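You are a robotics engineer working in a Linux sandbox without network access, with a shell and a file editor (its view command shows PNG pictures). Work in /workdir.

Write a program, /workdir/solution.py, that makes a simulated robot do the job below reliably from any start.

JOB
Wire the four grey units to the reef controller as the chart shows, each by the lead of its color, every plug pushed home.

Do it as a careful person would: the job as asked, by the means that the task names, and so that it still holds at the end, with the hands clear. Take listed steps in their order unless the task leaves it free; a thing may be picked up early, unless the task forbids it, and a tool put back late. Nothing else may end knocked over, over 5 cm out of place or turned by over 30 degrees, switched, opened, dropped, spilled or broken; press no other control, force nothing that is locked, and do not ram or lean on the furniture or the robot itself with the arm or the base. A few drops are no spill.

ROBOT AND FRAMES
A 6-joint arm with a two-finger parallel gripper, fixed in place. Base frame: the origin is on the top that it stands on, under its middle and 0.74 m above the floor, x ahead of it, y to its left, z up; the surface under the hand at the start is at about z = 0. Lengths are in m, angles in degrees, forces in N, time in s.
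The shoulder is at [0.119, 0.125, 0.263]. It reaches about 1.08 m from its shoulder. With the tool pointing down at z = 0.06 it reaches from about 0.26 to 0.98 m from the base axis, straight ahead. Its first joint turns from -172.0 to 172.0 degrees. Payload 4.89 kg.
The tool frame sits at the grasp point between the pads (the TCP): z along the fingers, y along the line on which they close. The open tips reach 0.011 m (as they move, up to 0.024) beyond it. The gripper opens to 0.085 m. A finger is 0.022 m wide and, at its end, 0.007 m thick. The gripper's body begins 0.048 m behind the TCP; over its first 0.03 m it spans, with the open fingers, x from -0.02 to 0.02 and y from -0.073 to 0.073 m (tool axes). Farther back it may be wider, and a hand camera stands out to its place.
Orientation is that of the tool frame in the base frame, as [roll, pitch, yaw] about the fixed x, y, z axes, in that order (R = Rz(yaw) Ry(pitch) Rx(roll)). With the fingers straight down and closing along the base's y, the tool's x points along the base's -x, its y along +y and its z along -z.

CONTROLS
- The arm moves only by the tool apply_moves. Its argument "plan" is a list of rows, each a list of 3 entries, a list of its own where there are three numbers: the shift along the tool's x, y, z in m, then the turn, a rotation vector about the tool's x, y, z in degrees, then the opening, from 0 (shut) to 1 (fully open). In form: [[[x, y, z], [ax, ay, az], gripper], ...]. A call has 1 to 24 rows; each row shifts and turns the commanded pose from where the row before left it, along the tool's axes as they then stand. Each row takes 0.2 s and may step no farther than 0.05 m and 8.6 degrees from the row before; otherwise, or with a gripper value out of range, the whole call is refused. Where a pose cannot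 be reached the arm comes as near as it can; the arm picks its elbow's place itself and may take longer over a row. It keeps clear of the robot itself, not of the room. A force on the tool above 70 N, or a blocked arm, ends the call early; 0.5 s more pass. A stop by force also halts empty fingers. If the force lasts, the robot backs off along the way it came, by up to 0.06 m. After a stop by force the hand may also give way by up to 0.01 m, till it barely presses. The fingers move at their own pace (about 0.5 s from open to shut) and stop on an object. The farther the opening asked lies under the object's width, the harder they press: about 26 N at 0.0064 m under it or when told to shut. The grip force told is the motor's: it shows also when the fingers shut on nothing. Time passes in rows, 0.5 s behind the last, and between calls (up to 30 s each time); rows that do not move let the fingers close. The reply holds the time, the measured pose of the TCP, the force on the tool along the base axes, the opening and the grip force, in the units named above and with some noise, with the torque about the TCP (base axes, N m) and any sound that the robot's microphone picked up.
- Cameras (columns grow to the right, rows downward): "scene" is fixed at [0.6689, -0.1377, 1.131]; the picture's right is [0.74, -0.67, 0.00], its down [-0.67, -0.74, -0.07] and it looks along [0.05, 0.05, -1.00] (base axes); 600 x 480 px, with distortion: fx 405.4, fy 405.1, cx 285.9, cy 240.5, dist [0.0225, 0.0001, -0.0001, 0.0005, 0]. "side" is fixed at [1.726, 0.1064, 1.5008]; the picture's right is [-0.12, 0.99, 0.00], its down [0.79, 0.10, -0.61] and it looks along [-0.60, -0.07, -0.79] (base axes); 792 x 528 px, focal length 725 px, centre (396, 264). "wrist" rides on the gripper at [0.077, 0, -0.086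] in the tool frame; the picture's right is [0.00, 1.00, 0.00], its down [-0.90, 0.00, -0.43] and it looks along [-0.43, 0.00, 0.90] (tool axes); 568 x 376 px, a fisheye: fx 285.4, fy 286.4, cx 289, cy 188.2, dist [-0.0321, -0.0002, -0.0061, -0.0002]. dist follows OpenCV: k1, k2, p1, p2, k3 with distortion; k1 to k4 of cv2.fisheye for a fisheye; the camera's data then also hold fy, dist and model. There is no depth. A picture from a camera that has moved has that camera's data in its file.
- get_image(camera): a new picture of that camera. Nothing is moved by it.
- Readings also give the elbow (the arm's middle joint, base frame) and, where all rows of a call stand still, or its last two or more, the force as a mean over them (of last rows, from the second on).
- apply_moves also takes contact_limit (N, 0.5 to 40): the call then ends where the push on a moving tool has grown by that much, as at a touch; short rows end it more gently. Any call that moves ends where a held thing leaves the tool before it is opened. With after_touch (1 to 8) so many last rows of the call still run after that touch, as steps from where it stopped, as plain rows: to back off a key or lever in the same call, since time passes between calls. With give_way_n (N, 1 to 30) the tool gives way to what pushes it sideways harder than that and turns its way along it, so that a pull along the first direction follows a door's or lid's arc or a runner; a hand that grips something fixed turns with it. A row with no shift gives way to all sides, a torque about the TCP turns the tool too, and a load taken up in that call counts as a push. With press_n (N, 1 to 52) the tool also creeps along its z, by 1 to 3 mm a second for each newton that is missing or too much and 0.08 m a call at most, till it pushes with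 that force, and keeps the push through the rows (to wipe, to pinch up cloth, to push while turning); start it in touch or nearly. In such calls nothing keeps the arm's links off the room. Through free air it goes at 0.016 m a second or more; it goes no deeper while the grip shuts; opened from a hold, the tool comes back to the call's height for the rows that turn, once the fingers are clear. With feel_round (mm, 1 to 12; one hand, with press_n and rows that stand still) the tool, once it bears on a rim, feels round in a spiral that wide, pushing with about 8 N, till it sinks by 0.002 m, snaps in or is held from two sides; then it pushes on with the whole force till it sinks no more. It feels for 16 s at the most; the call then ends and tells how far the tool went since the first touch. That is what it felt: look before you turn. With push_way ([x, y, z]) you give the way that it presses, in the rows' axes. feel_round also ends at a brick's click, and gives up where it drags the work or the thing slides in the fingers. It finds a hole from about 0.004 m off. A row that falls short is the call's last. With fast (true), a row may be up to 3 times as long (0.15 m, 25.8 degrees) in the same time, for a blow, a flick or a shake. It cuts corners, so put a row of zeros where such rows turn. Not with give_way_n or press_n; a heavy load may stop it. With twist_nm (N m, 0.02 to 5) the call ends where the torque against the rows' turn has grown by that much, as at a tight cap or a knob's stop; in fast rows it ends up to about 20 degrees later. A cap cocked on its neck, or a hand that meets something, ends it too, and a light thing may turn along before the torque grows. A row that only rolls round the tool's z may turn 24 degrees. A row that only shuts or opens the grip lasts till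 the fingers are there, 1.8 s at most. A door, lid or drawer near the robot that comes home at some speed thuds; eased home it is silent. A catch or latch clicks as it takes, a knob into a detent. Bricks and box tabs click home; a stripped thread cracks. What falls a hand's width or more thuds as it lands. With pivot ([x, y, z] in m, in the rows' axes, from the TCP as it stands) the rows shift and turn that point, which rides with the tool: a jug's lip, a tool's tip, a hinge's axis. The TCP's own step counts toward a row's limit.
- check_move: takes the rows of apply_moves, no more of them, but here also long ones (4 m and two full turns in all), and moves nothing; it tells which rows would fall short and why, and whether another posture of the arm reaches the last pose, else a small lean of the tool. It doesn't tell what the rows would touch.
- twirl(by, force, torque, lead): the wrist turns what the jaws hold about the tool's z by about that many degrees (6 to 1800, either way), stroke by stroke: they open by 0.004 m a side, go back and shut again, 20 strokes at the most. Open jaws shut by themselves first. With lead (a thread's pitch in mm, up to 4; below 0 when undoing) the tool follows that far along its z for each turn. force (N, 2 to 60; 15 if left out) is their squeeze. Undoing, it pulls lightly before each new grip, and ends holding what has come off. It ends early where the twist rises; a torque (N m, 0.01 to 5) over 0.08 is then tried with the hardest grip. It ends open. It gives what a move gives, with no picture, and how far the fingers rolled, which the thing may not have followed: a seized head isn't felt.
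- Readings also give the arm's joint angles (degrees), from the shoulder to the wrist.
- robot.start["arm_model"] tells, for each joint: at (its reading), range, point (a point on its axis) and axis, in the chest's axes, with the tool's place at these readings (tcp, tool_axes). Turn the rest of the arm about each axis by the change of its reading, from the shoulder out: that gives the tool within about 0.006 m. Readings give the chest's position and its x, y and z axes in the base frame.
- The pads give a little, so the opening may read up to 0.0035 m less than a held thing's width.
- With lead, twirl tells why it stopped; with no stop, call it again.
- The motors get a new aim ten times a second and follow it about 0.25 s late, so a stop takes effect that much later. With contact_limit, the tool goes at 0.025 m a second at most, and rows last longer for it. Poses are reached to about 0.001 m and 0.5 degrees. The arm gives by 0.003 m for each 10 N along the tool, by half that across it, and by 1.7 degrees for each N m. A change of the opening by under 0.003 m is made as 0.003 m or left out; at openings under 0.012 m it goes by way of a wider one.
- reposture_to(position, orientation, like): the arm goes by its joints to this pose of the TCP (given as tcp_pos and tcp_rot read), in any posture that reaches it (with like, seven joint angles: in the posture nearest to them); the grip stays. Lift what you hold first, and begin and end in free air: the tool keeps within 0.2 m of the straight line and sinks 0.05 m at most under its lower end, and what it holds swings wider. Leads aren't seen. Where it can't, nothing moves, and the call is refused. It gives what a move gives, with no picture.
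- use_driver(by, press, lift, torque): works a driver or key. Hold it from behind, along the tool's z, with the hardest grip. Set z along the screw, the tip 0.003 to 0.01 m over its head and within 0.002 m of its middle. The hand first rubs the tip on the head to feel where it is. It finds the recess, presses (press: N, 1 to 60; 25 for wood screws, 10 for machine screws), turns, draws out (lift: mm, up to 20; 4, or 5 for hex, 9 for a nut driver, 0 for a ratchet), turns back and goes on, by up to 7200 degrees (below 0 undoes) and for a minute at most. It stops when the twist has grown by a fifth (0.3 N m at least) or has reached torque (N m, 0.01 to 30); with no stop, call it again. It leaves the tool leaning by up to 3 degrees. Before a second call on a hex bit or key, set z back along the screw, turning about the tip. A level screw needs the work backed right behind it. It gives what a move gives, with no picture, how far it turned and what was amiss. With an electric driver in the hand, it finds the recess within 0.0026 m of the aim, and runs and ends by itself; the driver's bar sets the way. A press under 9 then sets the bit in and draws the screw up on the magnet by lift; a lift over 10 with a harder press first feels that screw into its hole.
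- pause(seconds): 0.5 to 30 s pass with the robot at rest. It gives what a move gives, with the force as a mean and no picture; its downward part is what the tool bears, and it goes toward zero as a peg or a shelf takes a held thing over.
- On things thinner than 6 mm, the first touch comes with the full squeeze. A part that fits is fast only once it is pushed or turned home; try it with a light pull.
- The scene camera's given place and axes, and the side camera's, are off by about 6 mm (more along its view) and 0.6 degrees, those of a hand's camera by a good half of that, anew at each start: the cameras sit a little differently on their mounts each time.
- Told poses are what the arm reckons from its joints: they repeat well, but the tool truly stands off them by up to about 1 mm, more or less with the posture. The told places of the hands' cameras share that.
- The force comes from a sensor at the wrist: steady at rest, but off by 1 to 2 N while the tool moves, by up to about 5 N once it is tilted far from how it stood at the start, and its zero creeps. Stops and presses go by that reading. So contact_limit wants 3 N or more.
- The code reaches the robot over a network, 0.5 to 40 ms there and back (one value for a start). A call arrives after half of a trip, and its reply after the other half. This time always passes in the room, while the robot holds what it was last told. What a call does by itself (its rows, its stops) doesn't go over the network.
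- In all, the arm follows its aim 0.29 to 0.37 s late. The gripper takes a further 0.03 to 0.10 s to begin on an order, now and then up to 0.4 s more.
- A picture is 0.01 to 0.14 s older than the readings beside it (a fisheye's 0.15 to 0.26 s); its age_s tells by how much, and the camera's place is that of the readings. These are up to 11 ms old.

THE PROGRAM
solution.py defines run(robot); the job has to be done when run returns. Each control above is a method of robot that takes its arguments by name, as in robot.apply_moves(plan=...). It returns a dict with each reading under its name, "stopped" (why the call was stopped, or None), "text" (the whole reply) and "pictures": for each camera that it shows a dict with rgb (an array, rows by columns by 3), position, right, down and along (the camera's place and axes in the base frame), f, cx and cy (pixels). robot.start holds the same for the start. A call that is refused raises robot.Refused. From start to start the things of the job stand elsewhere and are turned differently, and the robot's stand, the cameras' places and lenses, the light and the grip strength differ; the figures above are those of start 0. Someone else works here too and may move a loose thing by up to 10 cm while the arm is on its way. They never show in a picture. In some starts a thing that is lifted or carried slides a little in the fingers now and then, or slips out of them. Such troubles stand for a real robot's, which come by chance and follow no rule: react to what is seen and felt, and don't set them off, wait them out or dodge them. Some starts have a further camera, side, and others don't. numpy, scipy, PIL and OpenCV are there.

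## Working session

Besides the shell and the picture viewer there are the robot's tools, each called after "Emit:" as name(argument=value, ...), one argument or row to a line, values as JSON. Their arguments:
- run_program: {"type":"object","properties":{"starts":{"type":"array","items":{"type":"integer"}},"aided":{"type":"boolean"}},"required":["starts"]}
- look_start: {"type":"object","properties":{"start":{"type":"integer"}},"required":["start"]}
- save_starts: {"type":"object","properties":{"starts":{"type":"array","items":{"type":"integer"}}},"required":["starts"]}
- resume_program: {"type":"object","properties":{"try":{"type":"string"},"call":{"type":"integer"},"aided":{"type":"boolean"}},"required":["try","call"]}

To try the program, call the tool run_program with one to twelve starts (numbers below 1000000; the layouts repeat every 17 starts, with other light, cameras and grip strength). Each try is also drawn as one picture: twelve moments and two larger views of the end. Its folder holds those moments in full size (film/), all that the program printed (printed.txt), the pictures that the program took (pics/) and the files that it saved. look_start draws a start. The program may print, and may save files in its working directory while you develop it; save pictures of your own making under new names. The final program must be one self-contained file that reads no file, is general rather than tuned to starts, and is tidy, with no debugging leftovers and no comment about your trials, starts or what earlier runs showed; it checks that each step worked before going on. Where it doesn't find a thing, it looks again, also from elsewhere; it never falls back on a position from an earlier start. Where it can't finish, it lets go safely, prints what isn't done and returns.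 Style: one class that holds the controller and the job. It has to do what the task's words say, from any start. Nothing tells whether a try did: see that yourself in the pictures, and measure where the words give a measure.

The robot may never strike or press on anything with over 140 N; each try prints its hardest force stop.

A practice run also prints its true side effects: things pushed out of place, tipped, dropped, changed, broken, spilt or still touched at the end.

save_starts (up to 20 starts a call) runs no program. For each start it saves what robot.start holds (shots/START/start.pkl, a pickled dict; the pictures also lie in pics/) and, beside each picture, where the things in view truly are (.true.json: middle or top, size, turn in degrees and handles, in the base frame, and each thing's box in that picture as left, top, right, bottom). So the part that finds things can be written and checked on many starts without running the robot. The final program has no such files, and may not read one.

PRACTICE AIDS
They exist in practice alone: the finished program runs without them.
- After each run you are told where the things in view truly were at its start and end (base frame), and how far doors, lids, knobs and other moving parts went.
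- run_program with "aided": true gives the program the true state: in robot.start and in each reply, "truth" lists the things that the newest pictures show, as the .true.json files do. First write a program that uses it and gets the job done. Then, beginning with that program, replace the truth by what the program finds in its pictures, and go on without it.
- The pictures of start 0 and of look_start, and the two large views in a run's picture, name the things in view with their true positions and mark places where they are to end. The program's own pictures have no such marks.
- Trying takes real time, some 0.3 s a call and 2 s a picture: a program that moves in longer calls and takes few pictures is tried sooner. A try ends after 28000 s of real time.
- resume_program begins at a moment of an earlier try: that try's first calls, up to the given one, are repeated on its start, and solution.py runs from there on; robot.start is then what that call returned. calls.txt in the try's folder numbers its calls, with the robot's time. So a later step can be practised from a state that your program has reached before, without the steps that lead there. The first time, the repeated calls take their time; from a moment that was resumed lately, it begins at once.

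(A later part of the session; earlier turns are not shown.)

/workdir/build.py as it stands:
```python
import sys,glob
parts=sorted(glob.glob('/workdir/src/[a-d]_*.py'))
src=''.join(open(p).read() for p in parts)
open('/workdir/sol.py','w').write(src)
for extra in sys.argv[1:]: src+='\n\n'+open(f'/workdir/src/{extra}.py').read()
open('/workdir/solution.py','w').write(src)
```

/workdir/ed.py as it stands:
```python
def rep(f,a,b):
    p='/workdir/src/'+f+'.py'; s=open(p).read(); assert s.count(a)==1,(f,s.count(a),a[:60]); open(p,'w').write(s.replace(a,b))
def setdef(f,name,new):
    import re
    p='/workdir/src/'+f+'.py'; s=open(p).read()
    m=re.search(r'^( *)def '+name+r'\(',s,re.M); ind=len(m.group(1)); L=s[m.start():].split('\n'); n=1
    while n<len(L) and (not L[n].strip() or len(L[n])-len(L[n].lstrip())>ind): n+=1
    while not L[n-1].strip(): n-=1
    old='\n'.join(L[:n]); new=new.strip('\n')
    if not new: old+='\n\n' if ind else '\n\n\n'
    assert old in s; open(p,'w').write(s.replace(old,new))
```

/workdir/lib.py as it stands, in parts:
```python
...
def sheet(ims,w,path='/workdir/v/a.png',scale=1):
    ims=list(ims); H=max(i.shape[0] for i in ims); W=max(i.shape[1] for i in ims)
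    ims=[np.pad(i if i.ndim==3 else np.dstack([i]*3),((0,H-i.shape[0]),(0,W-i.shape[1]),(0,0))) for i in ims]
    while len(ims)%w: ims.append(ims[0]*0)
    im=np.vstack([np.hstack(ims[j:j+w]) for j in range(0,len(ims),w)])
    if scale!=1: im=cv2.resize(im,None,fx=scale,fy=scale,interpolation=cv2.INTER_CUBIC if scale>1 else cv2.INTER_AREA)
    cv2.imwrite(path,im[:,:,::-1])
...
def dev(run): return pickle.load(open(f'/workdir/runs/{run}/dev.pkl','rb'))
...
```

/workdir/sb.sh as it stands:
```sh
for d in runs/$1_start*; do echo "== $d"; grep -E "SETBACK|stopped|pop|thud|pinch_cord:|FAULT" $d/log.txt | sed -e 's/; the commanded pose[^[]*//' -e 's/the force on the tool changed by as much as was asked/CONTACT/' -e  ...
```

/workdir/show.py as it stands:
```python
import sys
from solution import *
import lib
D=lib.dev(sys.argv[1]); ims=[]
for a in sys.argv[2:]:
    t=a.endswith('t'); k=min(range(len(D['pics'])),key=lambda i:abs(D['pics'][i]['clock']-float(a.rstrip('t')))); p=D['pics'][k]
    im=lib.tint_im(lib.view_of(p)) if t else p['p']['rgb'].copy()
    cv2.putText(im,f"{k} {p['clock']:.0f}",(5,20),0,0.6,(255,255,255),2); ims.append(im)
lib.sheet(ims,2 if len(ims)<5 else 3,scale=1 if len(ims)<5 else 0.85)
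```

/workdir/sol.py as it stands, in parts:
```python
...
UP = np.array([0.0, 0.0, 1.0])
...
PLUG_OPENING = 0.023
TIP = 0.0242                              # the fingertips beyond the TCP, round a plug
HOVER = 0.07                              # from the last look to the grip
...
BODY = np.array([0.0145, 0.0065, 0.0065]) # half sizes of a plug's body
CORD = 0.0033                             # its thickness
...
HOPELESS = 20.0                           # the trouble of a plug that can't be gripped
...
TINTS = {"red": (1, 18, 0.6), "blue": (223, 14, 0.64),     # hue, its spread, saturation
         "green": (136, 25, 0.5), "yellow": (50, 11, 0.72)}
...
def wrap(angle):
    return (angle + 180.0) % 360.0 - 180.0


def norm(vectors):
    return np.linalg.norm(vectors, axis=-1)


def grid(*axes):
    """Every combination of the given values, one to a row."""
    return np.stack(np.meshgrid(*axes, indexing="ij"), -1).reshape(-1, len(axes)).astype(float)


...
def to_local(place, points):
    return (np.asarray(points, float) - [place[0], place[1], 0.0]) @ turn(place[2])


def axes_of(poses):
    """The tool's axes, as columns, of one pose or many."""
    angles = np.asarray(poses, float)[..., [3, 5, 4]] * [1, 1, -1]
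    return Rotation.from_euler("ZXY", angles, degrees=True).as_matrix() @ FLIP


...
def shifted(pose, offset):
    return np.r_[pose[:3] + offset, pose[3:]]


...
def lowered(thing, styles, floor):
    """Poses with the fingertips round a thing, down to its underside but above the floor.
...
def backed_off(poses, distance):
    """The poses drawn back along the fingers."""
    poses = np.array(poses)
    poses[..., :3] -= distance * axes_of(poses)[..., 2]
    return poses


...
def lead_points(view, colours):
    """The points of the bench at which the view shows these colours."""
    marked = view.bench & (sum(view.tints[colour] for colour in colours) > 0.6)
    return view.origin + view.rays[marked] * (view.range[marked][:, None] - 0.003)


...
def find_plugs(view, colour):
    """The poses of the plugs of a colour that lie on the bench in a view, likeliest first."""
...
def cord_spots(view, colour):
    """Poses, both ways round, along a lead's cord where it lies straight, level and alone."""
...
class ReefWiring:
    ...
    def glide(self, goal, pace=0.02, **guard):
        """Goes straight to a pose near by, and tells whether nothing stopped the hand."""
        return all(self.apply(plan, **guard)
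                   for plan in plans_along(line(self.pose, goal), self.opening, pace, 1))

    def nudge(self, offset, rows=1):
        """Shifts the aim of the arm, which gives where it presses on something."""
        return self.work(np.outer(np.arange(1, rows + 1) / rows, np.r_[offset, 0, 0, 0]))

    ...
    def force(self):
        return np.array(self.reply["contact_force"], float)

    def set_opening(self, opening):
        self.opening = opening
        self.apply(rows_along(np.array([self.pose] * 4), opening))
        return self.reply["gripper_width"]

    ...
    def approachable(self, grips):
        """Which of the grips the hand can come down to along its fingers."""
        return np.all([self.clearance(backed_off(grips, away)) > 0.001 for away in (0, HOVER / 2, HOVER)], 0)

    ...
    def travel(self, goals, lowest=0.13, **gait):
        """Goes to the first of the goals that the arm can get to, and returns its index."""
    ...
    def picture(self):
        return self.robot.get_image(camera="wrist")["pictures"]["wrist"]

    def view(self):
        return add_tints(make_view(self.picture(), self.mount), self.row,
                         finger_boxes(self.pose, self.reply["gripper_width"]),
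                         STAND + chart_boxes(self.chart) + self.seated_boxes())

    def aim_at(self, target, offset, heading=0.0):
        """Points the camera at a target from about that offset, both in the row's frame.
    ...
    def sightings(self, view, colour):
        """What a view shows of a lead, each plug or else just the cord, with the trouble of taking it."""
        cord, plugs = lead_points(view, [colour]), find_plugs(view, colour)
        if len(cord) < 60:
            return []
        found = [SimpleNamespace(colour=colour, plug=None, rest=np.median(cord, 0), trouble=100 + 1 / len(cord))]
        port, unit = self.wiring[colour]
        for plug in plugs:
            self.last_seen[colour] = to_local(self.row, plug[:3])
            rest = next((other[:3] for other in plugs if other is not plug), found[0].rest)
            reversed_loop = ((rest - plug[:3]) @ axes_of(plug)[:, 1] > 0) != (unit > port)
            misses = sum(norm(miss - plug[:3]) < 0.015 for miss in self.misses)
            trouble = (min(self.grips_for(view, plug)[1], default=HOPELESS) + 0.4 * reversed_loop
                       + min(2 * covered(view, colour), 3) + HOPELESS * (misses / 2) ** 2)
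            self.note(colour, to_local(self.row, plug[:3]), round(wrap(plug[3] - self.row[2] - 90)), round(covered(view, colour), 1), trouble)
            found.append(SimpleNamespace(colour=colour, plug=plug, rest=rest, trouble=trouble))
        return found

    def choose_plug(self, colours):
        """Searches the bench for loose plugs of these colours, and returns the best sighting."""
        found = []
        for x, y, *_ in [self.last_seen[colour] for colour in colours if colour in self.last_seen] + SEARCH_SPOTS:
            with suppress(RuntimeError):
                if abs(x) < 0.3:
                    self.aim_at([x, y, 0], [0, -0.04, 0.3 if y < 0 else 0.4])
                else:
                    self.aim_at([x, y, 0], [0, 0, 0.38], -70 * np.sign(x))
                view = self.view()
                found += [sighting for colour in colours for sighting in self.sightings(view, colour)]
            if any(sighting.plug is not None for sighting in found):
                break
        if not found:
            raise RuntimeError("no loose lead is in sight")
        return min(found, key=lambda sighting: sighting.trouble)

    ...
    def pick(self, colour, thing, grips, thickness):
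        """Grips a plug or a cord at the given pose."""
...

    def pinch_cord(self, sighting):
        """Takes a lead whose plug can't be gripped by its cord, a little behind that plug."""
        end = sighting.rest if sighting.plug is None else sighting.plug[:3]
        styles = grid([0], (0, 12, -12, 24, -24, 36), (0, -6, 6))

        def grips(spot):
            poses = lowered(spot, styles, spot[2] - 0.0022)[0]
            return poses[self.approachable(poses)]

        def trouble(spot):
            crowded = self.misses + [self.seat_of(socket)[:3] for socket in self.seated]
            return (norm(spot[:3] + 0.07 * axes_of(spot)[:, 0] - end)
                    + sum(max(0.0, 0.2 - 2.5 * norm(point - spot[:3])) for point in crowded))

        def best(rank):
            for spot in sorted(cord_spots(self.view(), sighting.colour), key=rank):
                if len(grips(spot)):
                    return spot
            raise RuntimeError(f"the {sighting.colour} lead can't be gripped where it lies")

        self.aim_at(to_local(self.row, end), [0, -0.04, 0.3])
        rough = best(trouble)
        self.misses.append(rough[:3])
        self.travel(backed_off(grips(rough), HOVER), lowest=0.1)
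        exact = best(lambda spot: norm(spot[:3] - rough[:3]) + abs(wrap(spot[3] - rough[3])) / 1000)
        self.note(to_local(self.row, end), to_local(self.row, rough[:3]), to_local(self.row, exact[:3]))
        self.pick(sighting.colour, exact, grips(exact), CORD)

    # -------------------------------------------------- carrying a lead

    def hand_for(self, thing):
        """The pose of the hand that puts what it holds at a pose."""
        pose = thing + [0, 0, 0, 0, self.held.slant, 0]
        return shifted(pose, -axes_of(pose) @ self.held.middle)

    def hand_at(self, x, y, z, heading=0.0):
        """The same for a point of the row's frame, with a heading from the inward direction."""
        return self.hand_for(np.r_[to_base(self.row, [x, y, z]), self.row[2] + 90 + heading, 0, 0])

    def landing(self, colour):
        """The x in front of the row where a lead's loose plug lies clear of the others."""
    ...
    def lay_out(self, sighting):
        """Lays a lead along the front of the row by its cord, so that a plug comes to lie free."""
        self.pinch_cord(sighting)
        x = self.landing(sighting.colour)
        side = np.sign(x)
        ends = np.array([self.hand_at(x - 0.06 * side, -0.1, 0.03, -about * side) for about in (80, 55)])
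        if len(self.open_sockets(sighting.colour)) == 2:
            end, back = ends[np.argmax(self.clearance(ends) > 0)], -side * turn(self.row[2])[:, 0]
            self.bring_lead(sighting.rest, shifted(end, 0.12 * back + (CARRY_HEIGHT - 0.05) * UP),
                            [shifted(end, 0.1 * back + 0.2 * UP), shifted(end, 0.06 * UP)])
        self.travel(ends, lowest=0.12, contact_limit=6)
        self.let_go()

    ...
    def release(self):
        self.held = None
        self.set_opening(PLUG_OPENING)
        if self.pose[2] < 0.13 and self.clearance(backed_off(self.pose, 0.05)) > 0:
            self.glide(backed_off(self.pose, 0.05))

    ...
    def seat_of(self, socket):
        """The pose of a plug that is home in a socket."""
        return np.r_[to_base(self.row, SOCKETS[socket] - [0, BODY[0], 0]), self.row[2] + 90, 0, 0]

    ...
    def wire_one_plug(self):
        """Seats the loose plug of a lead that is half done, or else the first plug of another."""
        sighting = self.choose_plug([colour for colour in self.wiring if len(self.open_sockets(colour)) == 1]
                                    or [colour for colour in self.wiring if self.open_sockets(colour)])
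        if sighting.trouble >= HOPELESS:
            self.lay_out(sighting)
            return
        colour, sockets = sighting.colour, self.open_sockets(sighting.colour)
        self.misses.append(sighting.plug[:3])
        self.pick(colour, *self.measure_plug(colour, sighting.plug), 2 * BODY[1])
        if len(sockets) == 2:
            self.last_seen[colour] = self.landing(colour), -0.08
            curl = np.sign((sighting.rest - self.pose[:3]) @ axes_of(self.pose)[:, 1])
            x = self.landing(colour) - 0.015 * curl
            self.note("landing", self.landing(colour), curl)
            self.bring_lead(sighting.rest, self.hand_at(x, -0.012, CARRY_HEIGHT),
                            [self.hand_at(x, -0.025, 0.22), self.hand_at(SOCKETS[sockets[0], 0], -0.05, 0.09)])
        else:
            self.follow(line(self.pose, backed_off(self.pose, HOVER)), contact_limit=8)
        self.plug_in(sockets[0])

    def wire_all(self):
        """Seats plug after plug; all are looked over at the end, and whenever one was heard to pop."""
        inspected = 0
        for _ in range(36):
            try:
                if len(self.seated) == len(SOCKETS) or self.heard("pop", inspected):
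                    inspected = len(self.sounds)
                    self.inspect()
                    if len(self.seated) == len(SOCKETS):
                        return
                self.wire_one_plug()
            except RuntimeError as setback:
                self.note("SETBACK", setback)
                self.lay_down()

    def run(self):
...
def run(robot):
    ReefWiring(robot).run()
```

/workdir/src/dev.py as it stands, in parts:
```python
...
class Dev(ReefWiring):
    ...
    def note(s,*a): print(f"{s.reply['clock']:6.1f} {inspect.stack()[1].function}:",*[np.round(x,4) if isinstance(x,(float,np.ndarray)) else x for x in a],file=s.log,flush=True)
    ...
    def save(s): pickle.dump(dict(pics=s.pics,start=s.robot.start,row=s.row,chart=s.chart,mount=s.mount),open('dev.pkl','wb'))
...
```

Emit:
run_program(
  starts=[21,23,24,25,26,27,32,17],
  aided=true,
)

```text
start 21: the program ran to its end; ended at 610 s after 392 calls; force stops 0; side effects: none; picture: runs/018_start21/film.png
truly, at the start (base frame, m): red control lead middle [0.424, -0.738, 0.003]; red plug middle [0.286, -0.783, 0.007], turned 79.0 degrees; red plug middle [0.312, -0.645, 0.007], turned 79.0 degrees; blue control lead middle [0.327, 0.018, 0.003]; blue plug middle [0.241, -0.056, 0.007], turned 117.0 degrees; blue plug middle [0.217, -0.008, 0.007], turned 117.0 degrees; green control lead middle [0.299, -0.663, 0.003]; green plug middle [0.211, -0.646, 0.007], turned 92.0 degrees; green plug middle [0.21, -0.592, 0.007], turned 92.0 degrees; yellow control lead middle [0.558, 0.091, 0.003]; yellow plug middle [0.472, -0.023, 0.007], turned 114.0 degrees; yellow plug middle [0.416, 0.105, 0.007], turned 114.0 degrees; wiring chart middle [0.206, -0.334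, 0.133], turned 78.0 degrees
truly, at the end (base frame, m): red control lead middle [0.582, -0.455, 0.016]; red plug middle [0.462, -0.558, 0.042], turned 90.0 degrees; red plug middle [0.463, -0.361, 0.042], turned 90.0 degrees; blue control lead middle [0.549, -0.375, 0.031]; blue plug middle [0.463, -0.478, 0.042], turned 125.0 degrees; blue plug middle [0.463, -0.277, 0.042], turned -91.0 degrees; green control lead middle [0.552, -0.32, 0.024]; green plug middle [0.465, -0.403, 0.042], turned 91.0 degrees; green plug middle [0.466, -0.202, 0.042], turned 90.0 degrees; yellow control lead middle [0.583, -0.221, 0.017]; yellow plug middle [0.465, -0.319, 0.042], turned 90.0 degrees; yellow plug middle [0.464, -0.122, 0.042], turned 90.0 degrees; wiring chart middle [0.202, -0.334, 0.133], turned 77.0 degrees

start 23: the program ran to its end; ended at 705 s after 444 calls; force stops 0; side effects: none; picture: runs/018_start23/film.png
truly, at the start (base frame, m): red control lead middle [0.922, -0.164, 0.003]; red plug middle [0.84, -0.283, 0.007], turned 116.0 degrees; red plug middle [0.778, -0.158, 0.007], turned 116.0 degrees; blue control lead middle [0.315, 0.346, 0.003]; blue plug middle [0.254, 0.251, 0.007], turned 134.0 degrees; blue plug middle [0.217, 0.29, 0.007], turned 134.0 degrees; green control lead middle [0.837, -0.242, 0.003]; green plug middle [0.752, -0.315, 0.007], turned 114.0 degrees; green plug middle [0.73, -0.266, 0.007], turned 114.0 degrees; yellow control lead middle [0.342, 0.326, 0.003]; yellow plug middle [0.26, 0.205, 0.007], turned 114.0 degrees; yellow plug middle [0.205, 0.333, 0.007], turned 113.0 degrees
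truly, at the end (base frame, m): red control lead middle [0.733, 0.091, 0.017]; red plug middle [0.722, -0.067, 0.042], turned 135.0 degrees; red plug middle [0.582, 0.071, 0.042], turned 135.0 degrees; blue control lead middle [0.662, 0.127, 0.02]; blue plug middle [0.665, -0.011, 0.042], turned 135.0 degrees; blue plug middle [0.523, 0.131, 0.042], turned 135.0 degrees; green control lead middle [0.596, 0.17, 0.027]; green plug middle [0.471, 0.186, 0.043], turned 135.0 degrees; green plug middle [0.614, 0.044, 0.043], turned 136.0 degrees; yellow control lead middle [0.565, 0.257, 0.016]; yellow plug middle [0.554, 0.103, 0.042], turned 135.0 degrees; yellow plug middle [0.415, 0.242, 0.042], turned 135.0 degrees

start 24: the program ran to its end; ended at 581 s after 361 calls; force stops 0; side effects: none; picture: runs/018_start24/film.png
truly, at the start (base frame, m): red control lead middle [0.538, -0.77, 0.003]; red plug middle [0.413, -0.843, 0.007], turned 91.0 degrees; red plug middle [0.41, -0.703, 0.007], turned 91.0 degrees; blue control lead middle [0.449, 0.009, 0.003]; blue plug middle [0.336, 0.02, 0.007], turned 71.0 degrees; blue plug middle [0.354, 0.071, 0.007], turned 71.0 degrees; green control lead middle [0.313, -0.712, 0.003]; green plug middle [0.205, -0.684, 0.007], turned 61.0 degrees; green plug middle [0.232, -0.637, 0.007], turned 61.0 degrees; yellow control lead middle [0.572, 0.021, 0.003]; yellow plug middle [0.443, -0.041, 0.007], turned 87.0 degrees; yellow plug middle [0.452, 0.098, 0.007], turned 87.0 degrees; wiring chart middle [0.178, -0.375, 0.133], turned 97.0 degrees
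truly, at the end (base frame, m): red control lead middle [0.582, -0.452, 0.017]; red plug middle [0.463, -0.558, 0.042], turned 90.0 degrees; red plug middle [0.462, -0.361, 0.042], turned 90.0 degrees; blue control lead middle [0.558, -0.378, 0.019]; blue plug middle [0.463, -0.478, 0.042], turned 90.0 degrees; blue plug middle [0.462, -0.277, 0.042], turned 89.0 degrees; green control lead middle [0.56, -0.303, 0.028]; green plug middle [0.465, -0.403, 0.042], turned 90.0 degrees; green plug middle [0.466, -0.202, 0.042], turned 90.0 degrees; yellow control lead middle [0.583, -0.21, 0.021]; yellow plug middle [0.465, -0.122, 0.042], turned -90.0 degrees; yellow plug middle [0.465, -0.319, 0.041], turned 90.0 degrees; wiring chart middle [0.178, -0.375, 0.133], turned 97.0 degrees

start 25: the program ran to its end; ended at 765 s after 462 calls; force stops 0; side effects: none; picture: runs/018_start25/film.png
truly, at the start (base frame, m): red control lead middle [0.887, 0.51, 0.003]; red plug middle [0.965, 0.387, 0.007], turned -176.0 degrees; red plug middle [0.825, 0.378, 0.007], turned -176.0 degrees; blue control lead middle [0.128, 0.279, 0.003]; blue plug middle [0.216, 0.207, 0.007], turned -143.0 degrees; blue plug middle [0.173, 0.175, 0.007], turned -143.0 degrees; green control lead middle [0.842, 0.268, 0.003]; green plug middle [0.922, 0.192, 0.007], turned -148.0 degrees; green plug middle [0.876, 0.163, 0.007], turned -148.0 degrees; yellow control lead middle [0.143, 0.541, 0.003]; yellow plug middle [0.222, 0.422, 0.007], turned -176.0 degrees; yellow plug middle [0.082, 0.412, 0.007], turned -176.0 degrees; wiring chart middle [0.543, 0.102, 0.133], turned 173.0 degrees
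truly, at the end (base frame, m): red control lead middle [0.664, 0.583, 0.022]; red plug middle [0.559, 0.463, 0.042], turned 180.0 degrees; red plug middle [0.756, 0.463, 0.042], turned 0.0 degrees; blue control lead middle [0.577, 0.539, 0.028]; blue plug middle [0.475, 0.464, 0.042], turned 170.0 degrees; blue plug middle [0.675, 0.463, 0.042], turned 0.0 degrees; green control lead middle [0.5, 0.559, 0.021]; green plug middle [0.6, 0.465, 0.042], turned -179.0 degrees; green plug middle [0.4, 0.466, 0.042], turned -180.0 degrees; yellow control lead middle [0.416, 0.583, 0.016]; yellow plug middle [0.517, 0.465, 0.042], turned -180.0 degrees; yellow plug middle [0.32, 0.465, 0.042], turned -180.0 degrees

start 26: the program ran to its end; ended at 680 s after 420 calls; force stops 0; side effects: none; picture: runs/018_start26/film.png
truly, at the start (base frame, m): red control lead middle [0.42, -0.34, 0.003]; red plug middle [0.276, -0.322, 0.007], turned 54.0 degrees; red plug middle [0.358, -0.209, 0.007], turned 54.0 degrees; blue control lead middle [0.845, 0.262, 0.003]; blue plug middle [0.752, 0.327, 0.007], turned 43.0 degrees; blue plug middle [0.794, 0.363, 0.007], turned 44.0 degrees; green control lead middle [0.288, -0.293, 0.003]; green plug middle [0.199, -0.22, 0.007], turned 16.0 degrees; green plug middle [0.25, -0.205, 0.007], turned 16.0 degrees; yellow control lead middle [0.877, 0.208, 0.003]; yellow plug middle [0.742, 0.274, 0.007], turned 32.0 degrees; yellow plug middle [0.869, 0.344, 0.007], turned 41.0 degrees
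truly, at the end (base frame, m): red control lead middle [0.612, -0.213, 0.023]; red plug middle [0.603, -0.053, 0.042], turned 45.0 degrees; red plug middle [0.463, -0.192, 0.042], turned -135.0 degrees; blue control lead middle [0.658, -0.132, 0.02]; blue plug middle [0.519, -0.134, 0.042], turned 45.0 degrees; blue plug middle [0.661, 0.007, 0.042], turned 45.0 degrees; green control lead middle [0.705, -0.073, 0.038]; green plug middle [0.717, 0.058, 0.041], turned -52.0 degrees; green plug middle [0.574, -0.083, 0.042], turned 45.0 degrees; yellow control lead middle [0.784, -0.038, 0.018]; yellow plug middle [0.772, 0.116, 0.042], turned -135.0 degrees; yellow plug middle [0.634, -0.025, 0.042], turned -135.0 degrees; wiring chart middle [0.456, 0.258, 0.133], turned 34.0 degrees

start 27: the program ran to its end; ended at 611 s after 375 calls; force stops 0; side effects: none; picture: runs/018_start27/film.png
truly, at the start (base frame, m): red control lead middle [0.459, -0.745, 0.004]; red plug middle [0.32, -0.788, 0.007], turned 79.0 degrees; red plug middle [0.349, -0.651, 0.007], turned 77.0 degrees; blue control lead middle [0.497, -0.001, 0.004]; blue plug middle [0.387, 0.025, 0.007], turned 62.0 degrees; blue plug middle [0.412, 0.074, 0.007], turned 62.0 degrees; green control lead middle [0.392, -0.691, 0.003]; green plug middle [0.292, -0.741, 0.007], turned 103.0 degrees; green plug middle [0.281, -0.688, 0.007], turned 103.0 degrees; yellow control lead middle [0.429, 0.026, 0.003]; yellow plug middle [0.294, -0.02, 0.007], turned 80.0 degrees; yellow plug middle [0.318, 0.118, 0.007], turned 80.0 degrees; wiring chart middle [0.163, -0.442, 0.133], turned 94.0 degrees
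truly, at the end (base frame, m): red control lead middle [0.582, -0.454, 0.017]; red plug middle [0.462, -0.558, 0.042], turned 90.0 degrees; red plug middle [0.462, -0.361, 0.042], turned 90.0 degrees; blue control lead middle [0.558, -0.377, 0.019]; blue plug middle [0.463, -0.478, 0.042], turned 90.0 degrees; blue plug middle [0.462, -0.277, 0.042], turned 90.0 degrees; green control lead middle [0.56, -0.303, 0.023]; green plug middle [0.466, -0.403, 0.042], turned 90.0 degrees; green plug middle [0.466, -0.202, 0.042], turned 90.0 degrees; yellow control lead middle [0.583, -0.226, 0.019]; yellow plug middle [0.466, -0.319, 0.042], turned 90.0 degrees; yellow plug middle [0.465, -0.122, 0.041], turned 90.0 degrees; wiring chart middle [0.163, -0.442, 0.133], turned 94.0 degrees

start 32: the program ran to its end; ended at 620 s after 392 calls; force stops 0; side effects: none; picture: runs/018_start32/film.png
truly, at the start (base frame, m): red control lead middle [0.402, -0.287, 0.003]; red plug middle [0.269, -0.229, 0.007], turned 38.0 degrees; red plug middle [0.38, -0.144, 0.007], turned 38.0 degrees; blue control lead middle [0.864, 0.408, 0.005]; blue plug middle [0.76, 0.403, 0.007], turned 75.0 degrees; blue plug middle [0.751, 0.432, 0.007], turned 89.0 degrees; green control lead middle [0.256, -0.142, 0.003]; green plug middle [0.177, -0.064, 0.007], turned 31.0 degrees; green plug middle [0.223, -0.036, 0.007], turned 31.0 degrees; yellow control lead middle [0.798, 0.382, 0.003]; yellow plug middle [0.667, 0.441, 0.007], turned 35.0 degrees; yellow plug middle [0.781, 0.523, 0.007], turned 40.0 degrees
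truly, at the end (base frame, m): red control lead middle [0.576, -0.106, 0.023]; red plug middle [0.566, 0.054, 0.042], turned 45.0 degrees; red plug middle [0.427, -0.085, 0.042], turned -135.0 degrees; blue control lead middle [0.622, -0.026, 0.02]; blue plug middle [0.485, -0.029, 0.042], turned 45.0 degrees; blue plug middle [0.626, 0.113, 0.042], turned 45.0 degrees; green control lead middle [0.676, 0.034, 0.035]; green plug middle [0.681, 0.165, 0.042], turned 135.0 degrees; green plug middle [0.539, 0.023, 0.043], turned 46.0 degrees; yellow control lead middle [0.754, 0.072, 0.019]; yellow plug middle [0.598, 0.082, 0.042], turned -135.0 degrees; yellow plug middle [0.737, 0.221, 0.042], turned 45.0 degrees; wiring chart middle [0.395, 0.309, 0.133], turned 65.0 degrees

start 17: the program ran to its end; ended at 683 s after 451 calls; force stops 0; side effects: none; picture: runs/018_start17/film.png
truly, at the start (base frame, m): red control lead middle [0.419, -0.316, 0.003]; red plug middle [0.283, -0.267, 0.007], turned 41.0 degrees; red plug middle [0.388, -0.174, 0.007], turned 41.0 degrees; blue control lead middle [0.875, 0.282, 0.003]; blue plug middle [0.783, 0.347, 0.007], turned 41.0 degrees; blue plug middle [0.823, 0.383, 0.007], turned 41.0 degrees; green control lead middle [0.348, -0.186, 0.003]; green plug middle [0.28, -0.098, 0.007], turned 24.0 degrees; green plug middle [0.33, -0.076, 0.007], turned 24.0 degrees; yellow control lead middle [0.984, 0.238, 0.003]; yellow plug middle [0.842, 0.247, 0.007], turned 57.0 degrees; yellow plug middle [0.918, 0.365, 0.007], turned 57.0 degrees; wiring chart middle [0.407, 0.236, 0.133], turned 38.0 degrees
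truly, at the end (base frame, m): red control lead middle [0.419, -0.316, 0.003]; red plug middle [0.283, -0.267, 0.007], turned 41.0 degrees; red plug middle [0.388, -0.174, 0.007], turned 41.0 degrees; blue control lead middle [0.924, 0.334, 0.021]; blue plug middle [0.815, 0.327, 0.007], turned 177.0 degrees; blue plug middle [0.818, 0.349, 0.009], turned 161.0 degrees; green control lead middle [0.348, -0.186, 0.003]; green plug middle [0.28, -0.098, 0.007], turned 24.0 degrees; green plug middle [0.33, -0.076, 0.007], turned 24.0 degrees; yellow control lead middle [0.814, -0.007, 0.018]; yellow plug middle [0.669, 0.011, 0.043], turned 45.0 degrees; yellow plug middle [0.808, 0.151, 0.043], turned 45.0 degrees; wiring chart middle [0.407, 0.241, 0.133], turned 37.0 degrees
Not done: the red lead isn't plugged in at both ends
Not done: the blue lead isn't plugged in at both ends
Not done: the green lead isn't plugged in at both ends
```

```bash
cd /workdir && bash sb.sh 018 110 | grep -v injected | awk '{k=$3 $4 $5 $6; if (k!=p || $3=="FAULT") print; p=k}'; grep -A14 -m3 FAULT runs/018_start17/log.txt | tail -16 | cut -c1-150
```

```text
 137.1 due: FAULT drop [0.39 0.12 0.1 ]
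 142.4 apply: None ['heard: thud'] [ 0.8193 0.3631 0.3726 131.8103 4.2411 -7.9784] [-0.9, 0.2, -0.2]
 159.9 wire_all: SETBACK the arm finds no clear way
 193.1 due: FAULT drop [ 0.2 -0.02 0.57]
 203.4 apply: None ['heard: thud'] [ 0.7266 0.0092 0.1395 134.7763 13.7 -0.0972] [-0.3, 0.6, 0.9]
 288.0 due: FAULT lowdrop [ 0.24 -0.1 0.1 ]
 320.9 due: FAULT lowdrop [ 0.22 -0.04 0.1 ]
 324.2 apply: None ['heard: thud'] [ 0.8239 0.1335 0.1 122.8715 8.2 -0.198 ] [-0.6, 0.4, 0.2]
 398.9 wire_all: SETBACK the arm finds no clear way
 434.8 wire_all: SETBACK the blue lead can't be gripped where it lies
== runs/018_start21
 86.1 due: FAULT drop [ 0.32 -0.03 0.1 ]
 91.1 apply: None ['heard: thud'] [ 0.4685 0.0154 0.3425 -156.1 7.9 0. ] [-0.7, 0.4, -0.5]
 318.0 due: FAULT drop [0.32 0.2 0.57]
 324.0 apply: None ['heard: thud, thud, thud'] [ 0.4656 -0.2961 0.5712 -172.4475 31.7 0.0851] [-2.1, 2.6, -0.7
 363.8 due: FAULT lowdrop [ 0.06 -0.06 0.11]
 387.4 due: FAULT lowdrop [-0.12 -0.1 0.03]
== runs/018_start23
 81.6 due: FAULT lowdrop [0.39 0.08 0.03]
 107.3 due: FAULT lowdrop [0.39 0.09 0.03]
 234.8 due: FAULT drop [0.39 0.08 0.1 ]
 239.8 apply: None ['heard: thud'] [ 0.2772 0.265 0.3276 -138.7 8. 0. ] [0.2, 0.0, -0.8]
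 393.3 due: FAULT drop [ 0.12 -0.02 0.57]
 397.5 apply: None ['heard: thud, thud'] [ 0.4855 0.1784 0.502 -134.9857 8.2 0.099 ] [0.3, 0.4, 0.0]
 529.1 wire_all: SETBACK the arm finds no clear way
 557.9 pinch_cord: [ 0.1212 -0.0909 0.0067] [ 0.0747 -0.1481 0.003 ] [ 0.0768 -0.1493 0.0027]
== runs/018_start24
 83.8 due: FAULT lowdrop [0.41 0.09 0.03]
 110.0 due: FAULT lowdrop [0.41 0.09 0.03]
 142.9 due: FAULT drop [0.38 0.1 0.57]
 147.2 apply: None ['heard: thud, thud'] [ 0.4004 0.0046 0.5701 161.7144 8.3 0.099 ] [1.0, 1.0, -0.1]
== runs/018_start25
 90.5 due: FAULT drop [0.32 0.02 0.1 ]
 94.5 apply: None ['heard: thud'] [ 0.213 0.435 0.1457 -85.6407 7.8001 -0.2972] [-0.6, 0.5, -0.4]
 241.2 due: FAULT lowdrop [ 0.06 -0.05 0.11]
 286.3 due: FAULT lowdrop [ 0.06 -0.06 0.11]
 311.9 wire_all: SETBACK the blue lead wasn't gripped
 340.7 due: FAULT drop [ 0.01 -0.11 0.57]
 344.9 apply: None ['heard: thud, thud, thud'] [ 0.6048 0.5148 0.5657 -102.5488 -6.6184 10.8291] [-0.3, -0.8, 
 612.5 wire_all: SETBACK the fingers lean toward the housing, so the plug needs a new grip
== runs/018_start26
 92.8 due: FAULT drop [0.3 0.1 0.1]
 99.2 apply: None ['heard: thud'] [ 0.8088 0.2999 0.5641 121.758 0.1085 -22.8 ] [0.5, -0.5, -0.1]
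 127.5 due: FAULT drop [0.4 0.04 0.57]
 132.3 apply: None ['heard: thud, thud'] [ 0.7852 0.1337 0.5706 133.2479 -1.1276 -12.6976] [0.6, -0.1, 0.2]
 260.4 pinch_cord: [ 0.2682 -0.0582 0.007 ] [ 0.3116 -0.1135 0.0029] [ 0.3118 -0.1134 0.0028]
 370.7 due: FAULT lowdrop [ 0.22 -0.09 0.03]
 552.8 due: FAULT lowdrop [-0.38 0.12 0.03]
== runs/018_start27
 151.4 due: FAULT lowdrop [-0.11 -0.1 0.1 ]
 155.1 apply: None ['heard: thud'] [ 0.532 -0.4613 0.0996 -148.0144 8.3 -0.099 ] [1.8, 0.2, -0.4]
 229.2 due: FAULT drop [0.42 0.07 0.57]
 233.2 apply: None ['heard: thud'] [ 0.3932 0.0597 0.5699 69.2571 8.2002 0.3959] [0.7, -0.5, -0.9]
 327.0 due: FAULT lowdrop [ 0.24 -0.09 0.03]
 401.1 apply: stopped in row 12: CONTACT[] [ 0.3524 -0.656 0.0297 166.0864 7.8 -0.0991] [0.9, -0.4, 0.9]
== runs/018_start32
 82.7 apply: stopped in row 12: CONTACT[] [ 0.7599 0.4325 0.0315 179.1866 7.7 -0.0991] [0.9, 0.7, 1.6]
 205.4 due: FAULT drop [0.39 0.17 0.57]
 209.4 apply: None ['heard: thud'] [ 0.7335 0.4453 0.571 126.8839 3.9982 -22.251 ] [1.1, -0.2, -0.3]
 339.5 due: FAULT lowdrop [-0.29 -0.03 0.03]
 365.0 due: FAULT drop [-0.3 -0.03 0.1 ]
 369.6 apply: None ['heard: thud'] [ 0.3697 -0.1707 0.2539 126.4861 8. -0.099 ] [-0.3, 0.6, 0.6]
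 390.5 due: FAULT lowdrop [-0.43 -0.01 0.03]
--
 288.0 due: FAULT lowdrop [ 0.24 -0.1   0.1 ]
 295.4 wire_all: SETBACK injected drop
 301.0 picture: pic 30 choose_plug/choose_plug
 301.0 sightings: yellow [ 0.2212 -0.023   0.0071] -19 0.0 0.5091
 304.9 picture: pic 31 wire_one_plug/measure_plug
 308.4 picture: pic 32 wire_one_plug/measure_plug
 308.4 measure_plug: yellow [ 0.2211 -0.0247  0.0079] [115.1179   4.1846   0.    ] 0.8808 0.0
 317.0 pick: yellow [0. 8. 0.] [ 0.0386  0.9122 -0.5954] [ 0.7549 -0.     19.7076] 0.0129 [-0.4  0.2  1.3]
 320.9 due: FAULT lowdrop [ 0.22 -0.04  0.1 ]
 324.2 apply: None ['heard: thud'] [  0.8239   0.1335   0.1    122.8715   8.2     -0.198 ] [-0.6, 0.4, 0.2]
 326.2 wire_all: SETBACK injected drop
 331.6 picture: pic 33 choose_plug/choose_plug
 331.6 sightings: yellow [ 0.2222 -0.0228  0.0072] -20 0.0 0.5054
 335.4 picture: pic 34 wire_one_plug/measure_plug
 338.9 picture: pic 35 wire_one_plug/measure_plug
```

```bash
cd /workdir && awk '$1>385 && $1<450' runs/018_start17/log.txt | cut -c1-150; python show.py 018_start17 392 398 428 434
```

```text
 386.6 picture: pic 37 choose_plug/choose_plug
 386.6 sightings: blue [0.3505 0.1032 0.0067] 47 0.0 20.4
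 386.6 sightings: blue [0.3664 0.1169 0.0068] 27 0.0 20.0
 386.6 sightings: blue [0.4    0.0646 0.0068] 45 0.0 2.1864
 390.4 picture: pic 38 wire_one_plug/measure_plug
 394.1 picture: pic 39 wire_one_plug/measure_plug
 394.1 measure_plug: blue [0.3987 0.0649 0.0163] [-175.6937  -24.6746    0.    ] 0.2891 0.0
 398.9 picture: pic 40 wire_one_plug/measure_plug
 398.9 wire_all: SETBACK the arm finds no clear way
 408.9 picture: pic 41 choose_plug/choose_plug
 408.9 sightings: blue [0.3664 0.1172 0.0067] 27 0.0 20.0
 408.9 sightings: blue [0.3504 0.1033 0.0067] 48 0.0 20.4
 408.9 sightings: blue [0.3997 0.0651 0.0068] 46 0.0 7.5768
 412.7 picture: pic 42 wire_one_plug/measure_plug
 416.4 picture: pic 43 wire_one_plug/measure_plug
 416.4 measure_plug: blue [0.3984 0.065  0.0163] [-175.5922  -24.4535    0.    ] 0.2847 0.0
 421.1 picture: pic 44 wire_one_plug/measure_plug
 421.1 wire_all: SETBACK the arm finds no clear way
 431.1 picture: pic 45 choose_plug/choose_plug
 431.1 sightings: blue [0.3506 0.1032 0.0067] 47 0.0 20.4
 431.1 sightings: blue [0.3665 0.1171 0.0067] 27 0.0 20.0
 431.1 sightings: blue [0.4019 0.0628 0.0067] 45 0.0 24.2157
 434.8 picture: pic 46 pinch_cord/best
 434.8 wire_all: SETBACK the blue lead can't be gripped where it lies
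 439.4 picture: pic 47 choose_plug/choose_plug
 439.4 sightings: blue [0.3664 0.1172 0.0067] 27 0.0 20.0
 439.4 sightings: blue [0.3503 0.1034 0.0067] 47 0.0 20.4
 439.4 sightings: blue [0.4056 0.0593 0.0067] 45 0.0 24.6199
 443.0 picture: pic 48 pinch_cord/best
 443.0 wire_all: SETBACK the blue lead can't be gripped where it lies
 447.6 picture: pic 49 choose_plug/choose_plug
 447.6 sightings: blue [0.3502 0.1033 0.0067] 47 0.0 20.4
 447.6 sightings: blue [0.3662 0.117  0.0066] 27 0.0 20.0
 447.6 sightings: blue [0.4008 0.0639 0.0067] 46 0.0 22.1926
```

View /workdir/v/a.png

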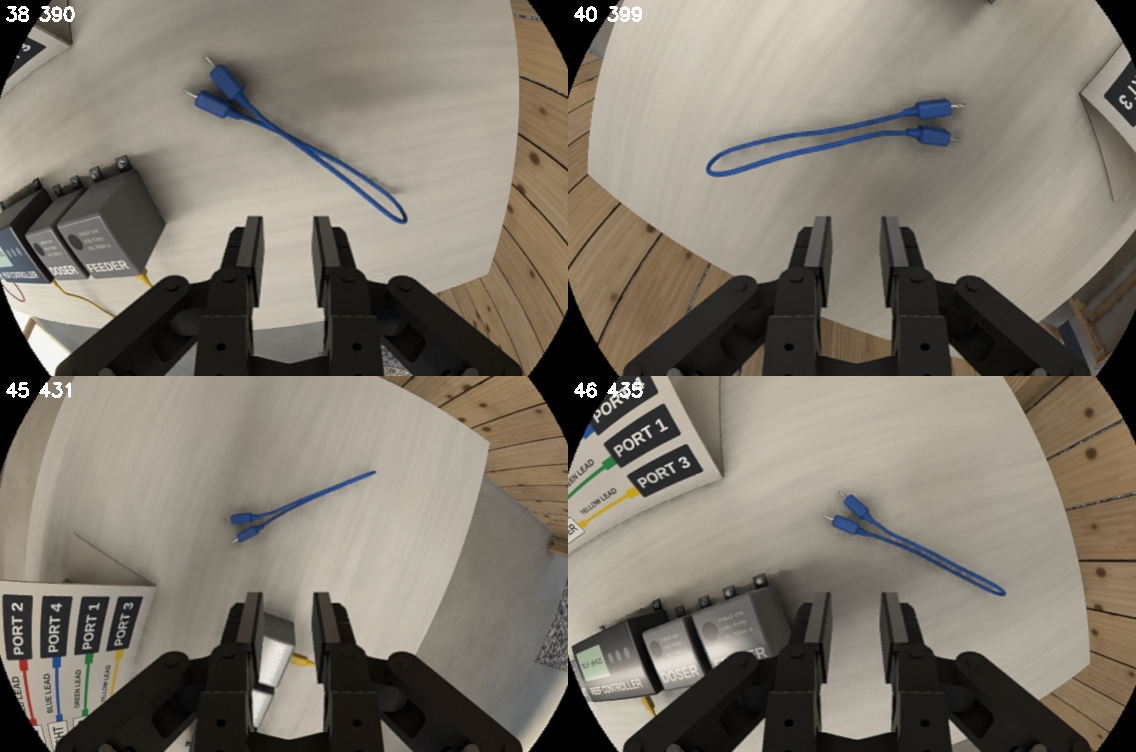

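```bash
cd /workdir && cat > e4.py <<'EOF'
from ed import *
rep('d_3job','lead_points(view, [colour]), find_plugs(view, colour)','lead_points(view, [colour]), find_plugs(view, colour)[:2]')
rep('d_3job','''            if any(sighting.plug is not None for sighting in found):
                break
''','''            if (any(sighting.trouble < HOPELESS for sighting in found)
                    or {sighting.colour for sighting in found if sighting.plug is not None} == set(colours)):
                break
''')
setdef('d_3job','pinch_cord','''
    def pinch_cord(self, sighting):
        """Takes a lead by its cord, a little behind a plug. Tells whether there was a place for that."""
        end = sighting.rest if sighting.plug is None else sighting.plug[:3]
        styles = grid([0], (0, 12, -12, 24, -24, 36), (0, -6, 6))

        def grips(spot):
            poses = lowered(spot, styles, spot[2] - 0.0022)[0]
            return poses[self.approachable(poses)]

        def trouble(spot):
            crowded = self.misses + [self.seat_of(socket)[:3] for socket in self.seated]
            return (norm(spot[:3] + 0.07 * axes_of(spot)[:, 0] - end)
                    + sum(max(0.0, 0.2 - 2.5 * norm(point - spot[:3])) for point in crowded))

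        def best(rank, default):
            spots = sorted(cord_spots(self.view(), sighting.colour), key=rank)
            return next((spot for spot in spots if len(grips(spot))), default)

        self.aim_at(to_local(self.row, end), [0, -0.04, 0.3])
        rough = best(trouble, None)
        if rough is None:
            return False
        self.misses.append(rough[:3])
        self.travel(backed_off(grips(rough), HOVER), lowest=0.1)
        exact = best(lambda spot: norm(spot[:3] - rough[:3]) + abs(wrap(spot[3] - rough[3])) / 1000, rough)
        self.note(to_local(self.row, end), to_local(self.row, rough[:3]), to_local(self.row, exact[:3]))
        self.pick(sighting.colour, exact, grips(exact), CORD)
        return True

    def draw_aside(self, plug):
        """Draws a plug away from what lies beside it, with the shut fingertips on its top."""
        near, side = lead_points(self.view(), TINTS) - plug[:3], axes_of(plug)[:, 1]
        away = -side if near[norm(near) < 0.03].sum(0) @ side > 0 else side
        tops = backed_off(shifted(plug, BODY[2] * UP + 0.002 * away)
                          + grid([0], [0], [0], (0, 180), (0, 10, -10, 20, -20), [0]), TIP)
        top = tops[self.travel(backed_off(tops, 0.012), lowest=0.07)]
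        self.set_opening(0.0)
        if not self.glide(shifted(top, -0.004 * UP), pace=0.001, contact_limit=3):
            self.note(self.force(), self.pose - top)
            self.nudge(0.03 * away, rows=10)
        self.note(self.force())
        self.nudge(0.01 * UP)
        self.release()
''')
rep('d_3job','''        """Lays a lead along the front of the row by its cord, so that a plug comes to lie free."""
        self.pinch_cord(sighting)
''','''        """Lays a lead that is held by its cord along the front of the row, so that a plug lies free."""
''')
rep('d_3job','''            self.lay_out(sighting)
            return
''','''            if self.pinch_cord(sighting):
                self.lay_out(sighting)
            elif sighting.plug is not None:
                self.draw_aside(sighting.plug)
            return
''')
EOF
python e4.py; awk '$2>380 && $2<390' runs/018_start17/calls.txt | cut -c1-100 | head; head -3 runs/018_start17/calls.txt | cut -c1-150
cat > mkres.py <<'EOF'
import sys,lib,numpy as np
D=lib.dev(sys.argv[1]); p=min(D['pics'],key=lambda p:abs(p['clock']-float(sys.argv[2])))
open('src/res.py','w').write(f'''def run(robot):
    s=Dev(robot); s.row=np.array({p['row'].tolist()}); s.chart=np.array({p['chart'].tolist()}); s.mount=np.array({p['mount'].tolist()}); s.seated={p['seated']}
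    s.wiring=dict(red=(3,0),blue=(5,1),green=(2,6),yellow=(4,7)); s.opening=PLUG_OPENING
    try: {sys.argv[3]}
    except Exception: traceback.print_exc()
    s.note('END',s.seated); s.save()
''')
EOF
python mkres.py 018_start17 386.6 "s.wiring=dict(blue=(5,1)); [s.wire_one_plug() for _ in range(3)]"; python build.py dev res
```

```text
217 381.3 s apply_moves
218 383.0 s apply_moves
219 383.2 s check_move
220 386.6 s apply_moves
221 386.6 s get_image
222 387.5 s check_move
1 1.9 s apply_moves
2 6.1 s apply_moves
3 6.1 s get_image
```

Emit:
resume_program(
  try="018_start17",
  call=221,
  aided=true,
)

```text
start 17: the program ran to its end; ended at 442 s after 36 calls; force stops 0; side effects: none; picture: runs/019_start17/film.png
truly, at the start (base frame, m): red control lead middle [0.419, -0.316, 0.003]; red plug middle [0.283, -0.267, 0.007], turned 41.0 degrees; red plug middle [0.388, -0.174, 0.007], turned 41.0 degrees; blue control lead middle [0.875, 0.282, 0.003]; blue plug middle [0.783, 0.347, 0.007], turned 41.0 degrees; blue plug middle [0.823, 0.383, 0.007], turned 41.0 degrees; green control lead middle [0.348, -0.186, 0.003]; green plug middle [0.28, -0.098, 0.007], turned 24.0 degrees; green plug middle [0.33, -0.076, 0.007], turned 24.0 degrees; yellow control lead middle [0.984, 0.238, 0.003]; yellow plug middle [0.842, 0.247, 0.007], turned 57.0 degrees; yellow plug middle [0.918, 0.365, 0.007], turned 57.0 degrees; wiring chart middle [0.407, 0.236, 0.133], turned 38.0 degrees
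truly, at the end (base frame, m): red control lead middle [0.419, -0.316, 0.003]; red plug middle [0.283, -0.267, 0.007], turned 41.0 degrees; red plug middle [0.388, -0.174, 0.007], turned 41.0 degrees; blue control lead middle [0.925, 0.336, 0.021]; blue plug middle [0.815, 0.327, 0.007], turned 143.0 degrees; blue plug middle [0.819, 0.352, 0.009], turned 163.0 degrees; green control lead middle [0.348, -0.186, 0.003]; green plug middle [0.28, -0.098, 0.007], turned 24.0 degrees; green plug middle [0.33, -0.076, 0.007], turned 24.0 degrees; yellow control lead middle [0.814, -0.007, 0.018]; yellow plug middle [0.669, 0.011, 0.043], turned 45.0 degrees; yellow plug middle [0.808, 0.151, 0.043], turned 45.0 degrees; wiring chart middle [0.433, 0.266, 0.133], turned 38.0 degrees
Traceback (most recent call last):
  File "solution.py", line 1372, in run
    try: s.wiring=dict(blue=(5,1)); [s.wire_one_plug() for _ in range(3)]
                                     ~~~~~~~~~~~~~~~^^
  File "solution.py", line 1291, in wire_one_plug
    self.pick(colour, *self.measure_plug(colour, sighting.plug), 2 * BODY[1])
                       ~~~~~~~~~~~~~~~~~^^^^^^^^^^^^^^^^^^^^^^^
  File "solution.py", line 1041, in measure_plug
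    self.travel(backed_off(self.grips_for(first, plug)[0], HOVER), lowest=0.1)
    ~~~~~~~~~~~^^^^^^^^^^^^^^^^^^^^^^^^^^^^^^^^^^^^^^^^^^^^^^^^^^^^^^^^^^^^^^^
  File "solution.py", line 809, in travel
    raise RuntimeError("the arm finds no clear way")
RuntimeError: the arm finds no clear way
```

```bash
cd /workdir && grep -v -E "picture:|push_home" runs/019*/log.txt | cut -c1-170
```

```text
 388.6 sightings: blue [0.35   0.1031 0.0067] 48 0.0 20.4
 388.6 sightings: blue [0.3664 0.1168 0.0067] 27 0.0 20.0
 401.6 apply: stopped in row 18: the force on the tool changed by as much as was asked; the commanded pose now lies on the row's line, as far along as the tool got [] [  
 401.6 draw_aside: [-0.6 -0.1  1.6] [ 0.0009  0.0005 -0.0006 -0.0541 -0.2147  0.3   ]
 404.8 draw_aside: [-0.7 -0.4  0.7]
 413.6 sightings: blue [0.3684 0.118  0.0067] 30 0.0 20.0
 413.6 sightings: blue [0.3505 0.1034 0.0067] 48 0.0 20.4
 426.4 apply: stopped in row 17: the force on the tool changed by as much as was asked; the commanded pose now lies on the row's line, as far along as the tool got [] [  
 426.4 draw_aside: [-0.7  0.6  1.5] [-0.0003  0.     -0.0008 -0.0671 -0.0495  0.1   ]
 429.5 draw_aside: [-0.7 -0.1  0.5]
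 438.5 sightings: blue [0.3697 0.1177 0.0067] 30 0.0 0.1373
 438.5 sightings: blue [0.3502 0.1033 0.0066] 47 0.0 20.4
 441.5 run: END {4: 'yellow', 7: 'yellow'}
```

```bash
cd /workdir && python - <<'EOF'
from ed import *
rep('d_3job','''            self.nudge(0.03 * away, rows=10)
        self.note(self.force())''','''            self.nudge(-0.001 * UP)
            self.note(self.force(), self.picture() is None)
            self.nudge(0.03 * away, rows=10)
        self.note(self.force(), self.picture() is None)''')
EOF
python mkres.py 018_start17 386.6 "s.wiring=dict(blue=(5,1)); s.wire_one_plug(); s.picture()"; python build.py dev res
```

```text
(no output)
```

Emit:
resume_program(
  try="018_start17",
  call=221,
  aided=true,
)

```text
start 17: the program ran to its end; ended at 411 s after 19 calls; force stops 0; side effects: none; picture: runs/020_start17/film.png
truly, at the start (base frame, m): red control lead middle [0.419, -0.316, 0.003]; red plug middle [0.283, -0.267, 0.007], turned 41.0 degrees; red plug middle [0.388, -0.174, 0.007], turned 41.0 degrees; blue control lead middle [0.875, 0.282, 0.003]; blue plug middle [0.783, 0.347, 0.007], turned 41.0 degrees; blue plug middle [0.823, 0.383, 0.007], turned 41.0 degrees; green control lead middle [0.348, -0.186, 0.003]; green plug middle [0.28, -0.098, 0.007], turned 24.0 degrees; green plug middle [0.33, -0.076, 0.007], turned 24.0 degrees; yellow control lead middle [0.984, 0.238, 0.003]; yellow plug middle [0.842, 0.247, 0.007], turned 57.0 degrees; yellow plug middle [0.918, 0.365, 0.007], turned 57.0 degrees; wiring chart middle [0.407, 0.236, 0.133], turned 38.0 degrees
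truly, at the end (base frame, m): red control lead middle [0.419, -0.316, 0.003]; red plug middle [0.283, -0.267, 0.007], turned 41.0 degrees; red plug middle [0.388, -0.174, 0.007], turned 41.0 degrees; blue control lead middle [0.927, 0.339, 0.021]; blue plug middle [0.815, 0.327, 0.007], turned 134.0 degrees; blue plug middle [0.825, 0.372, 0.009], turned 154.0 degrees; green control lead middle [0.348, -0.186, 0.003]; green plug middle [0.28, -0.098, 0.007], turned 24.0 degrees; green plug middle [0.33, -0.076, 0.007], turned 24.0 degrees; yellow control lead middle [0.814, -0.007, 0.018]; yellow plug middle [0.669, 0.011, 0.043], turned 45.0 degrees; yellow plug middle [0.808, 0.151, 0.043], turned 45.0 degrees; wiring chart middle [0.433, 0.266, 0.133], turned 38.0 degrees
```

```bash
cd /workdir && grep draw_aside runs/020*/log.txt | cut -c1-120; python -c "
from solution import *
import lib
D=lib.dev('020_start17'); lib.sheet([p['p']['rgb'][100:330,150:430] for p in D['pics'][-3:]],3,scale=1.2)"
```

```text
 392.2 picture: pic 2 wire_one_plug/draw_aside
 401.3 draw_aside: [-0.4  0.3  1.9] [-0.0004 -0.0006 -0.0007  0.0216  0.1114  0.1   ]
 402.6 picture: pic 3 run/wire_one_plug/draw_aside
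 402.6 draw_aside: [-1.   0.1  3.6] False
 405.8 picture: pic 4 run/wire_one_plug/draw_aside
 405.8 draw_aside: [-0.4 -1.9  4.5] False
```

View /workdir/v/a.png

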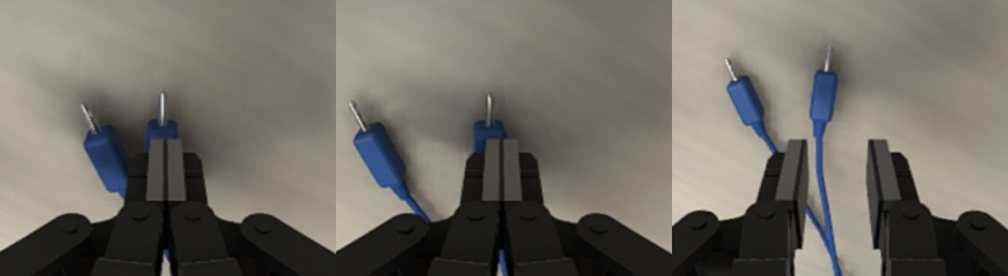

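```bash
cd /workdir && python - <<'EOF'
from ed import *
rep('d_3job','''            self.note(self.force(), self.pose - top)
            self.nudge(-0.001 * UP)
            self.note(self.force(), self.picture() is None)
            self.nudge(0.03 * away, rows=10)
        self.note(self.force(), self.picture() is None)''','''            self.nudge(-0.001 * UP)
            self.nudge(0.03 * away, rows=10)
        self.note(self.force())''')
rep('d_3job','''                self.note("SETBACK", setback)
''','''                self.note("SETBACK", setback)
                print("Trying again:", setback)
''')
EOF
cat > build.py <<'EOF'
import sys,glob,re
parts=sorted(glob.glob('/workdir/src/[a-d]_*.py'))
src=''.join(open(p).read() for p in parts)
open('/workdir/sol.py','w').write(src)
if len(sys.argv)==1: src=re.sub(r'(?m)^ *self\.note\(.*\n','',src)
for extra in sys.argv[1:]: src+='\n\n'+open(f'/workdir/src/{extra}.py').read()
open('/workdir/solution.py','w').write(src)
EOF
sed -i 's/pinch_cord:|FAULT/pinch_cord:|draw_aside:|FAULT/' sb.sh
python build.py dev full; python -c "
import solution
print([(s,s%17) for s in (1003,20418,3334,45019,56780,6127,70007,811,91234,102345,555555,777001)])"
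```

```text
[(1003, 0), (20418, 1), (3334, 2), (45019, 3), (56780, 0), (6127, 7), (70007, 1), (811, 12), (91234, 12), (102345, 5), (555555, 12), (777001, 16)]
```

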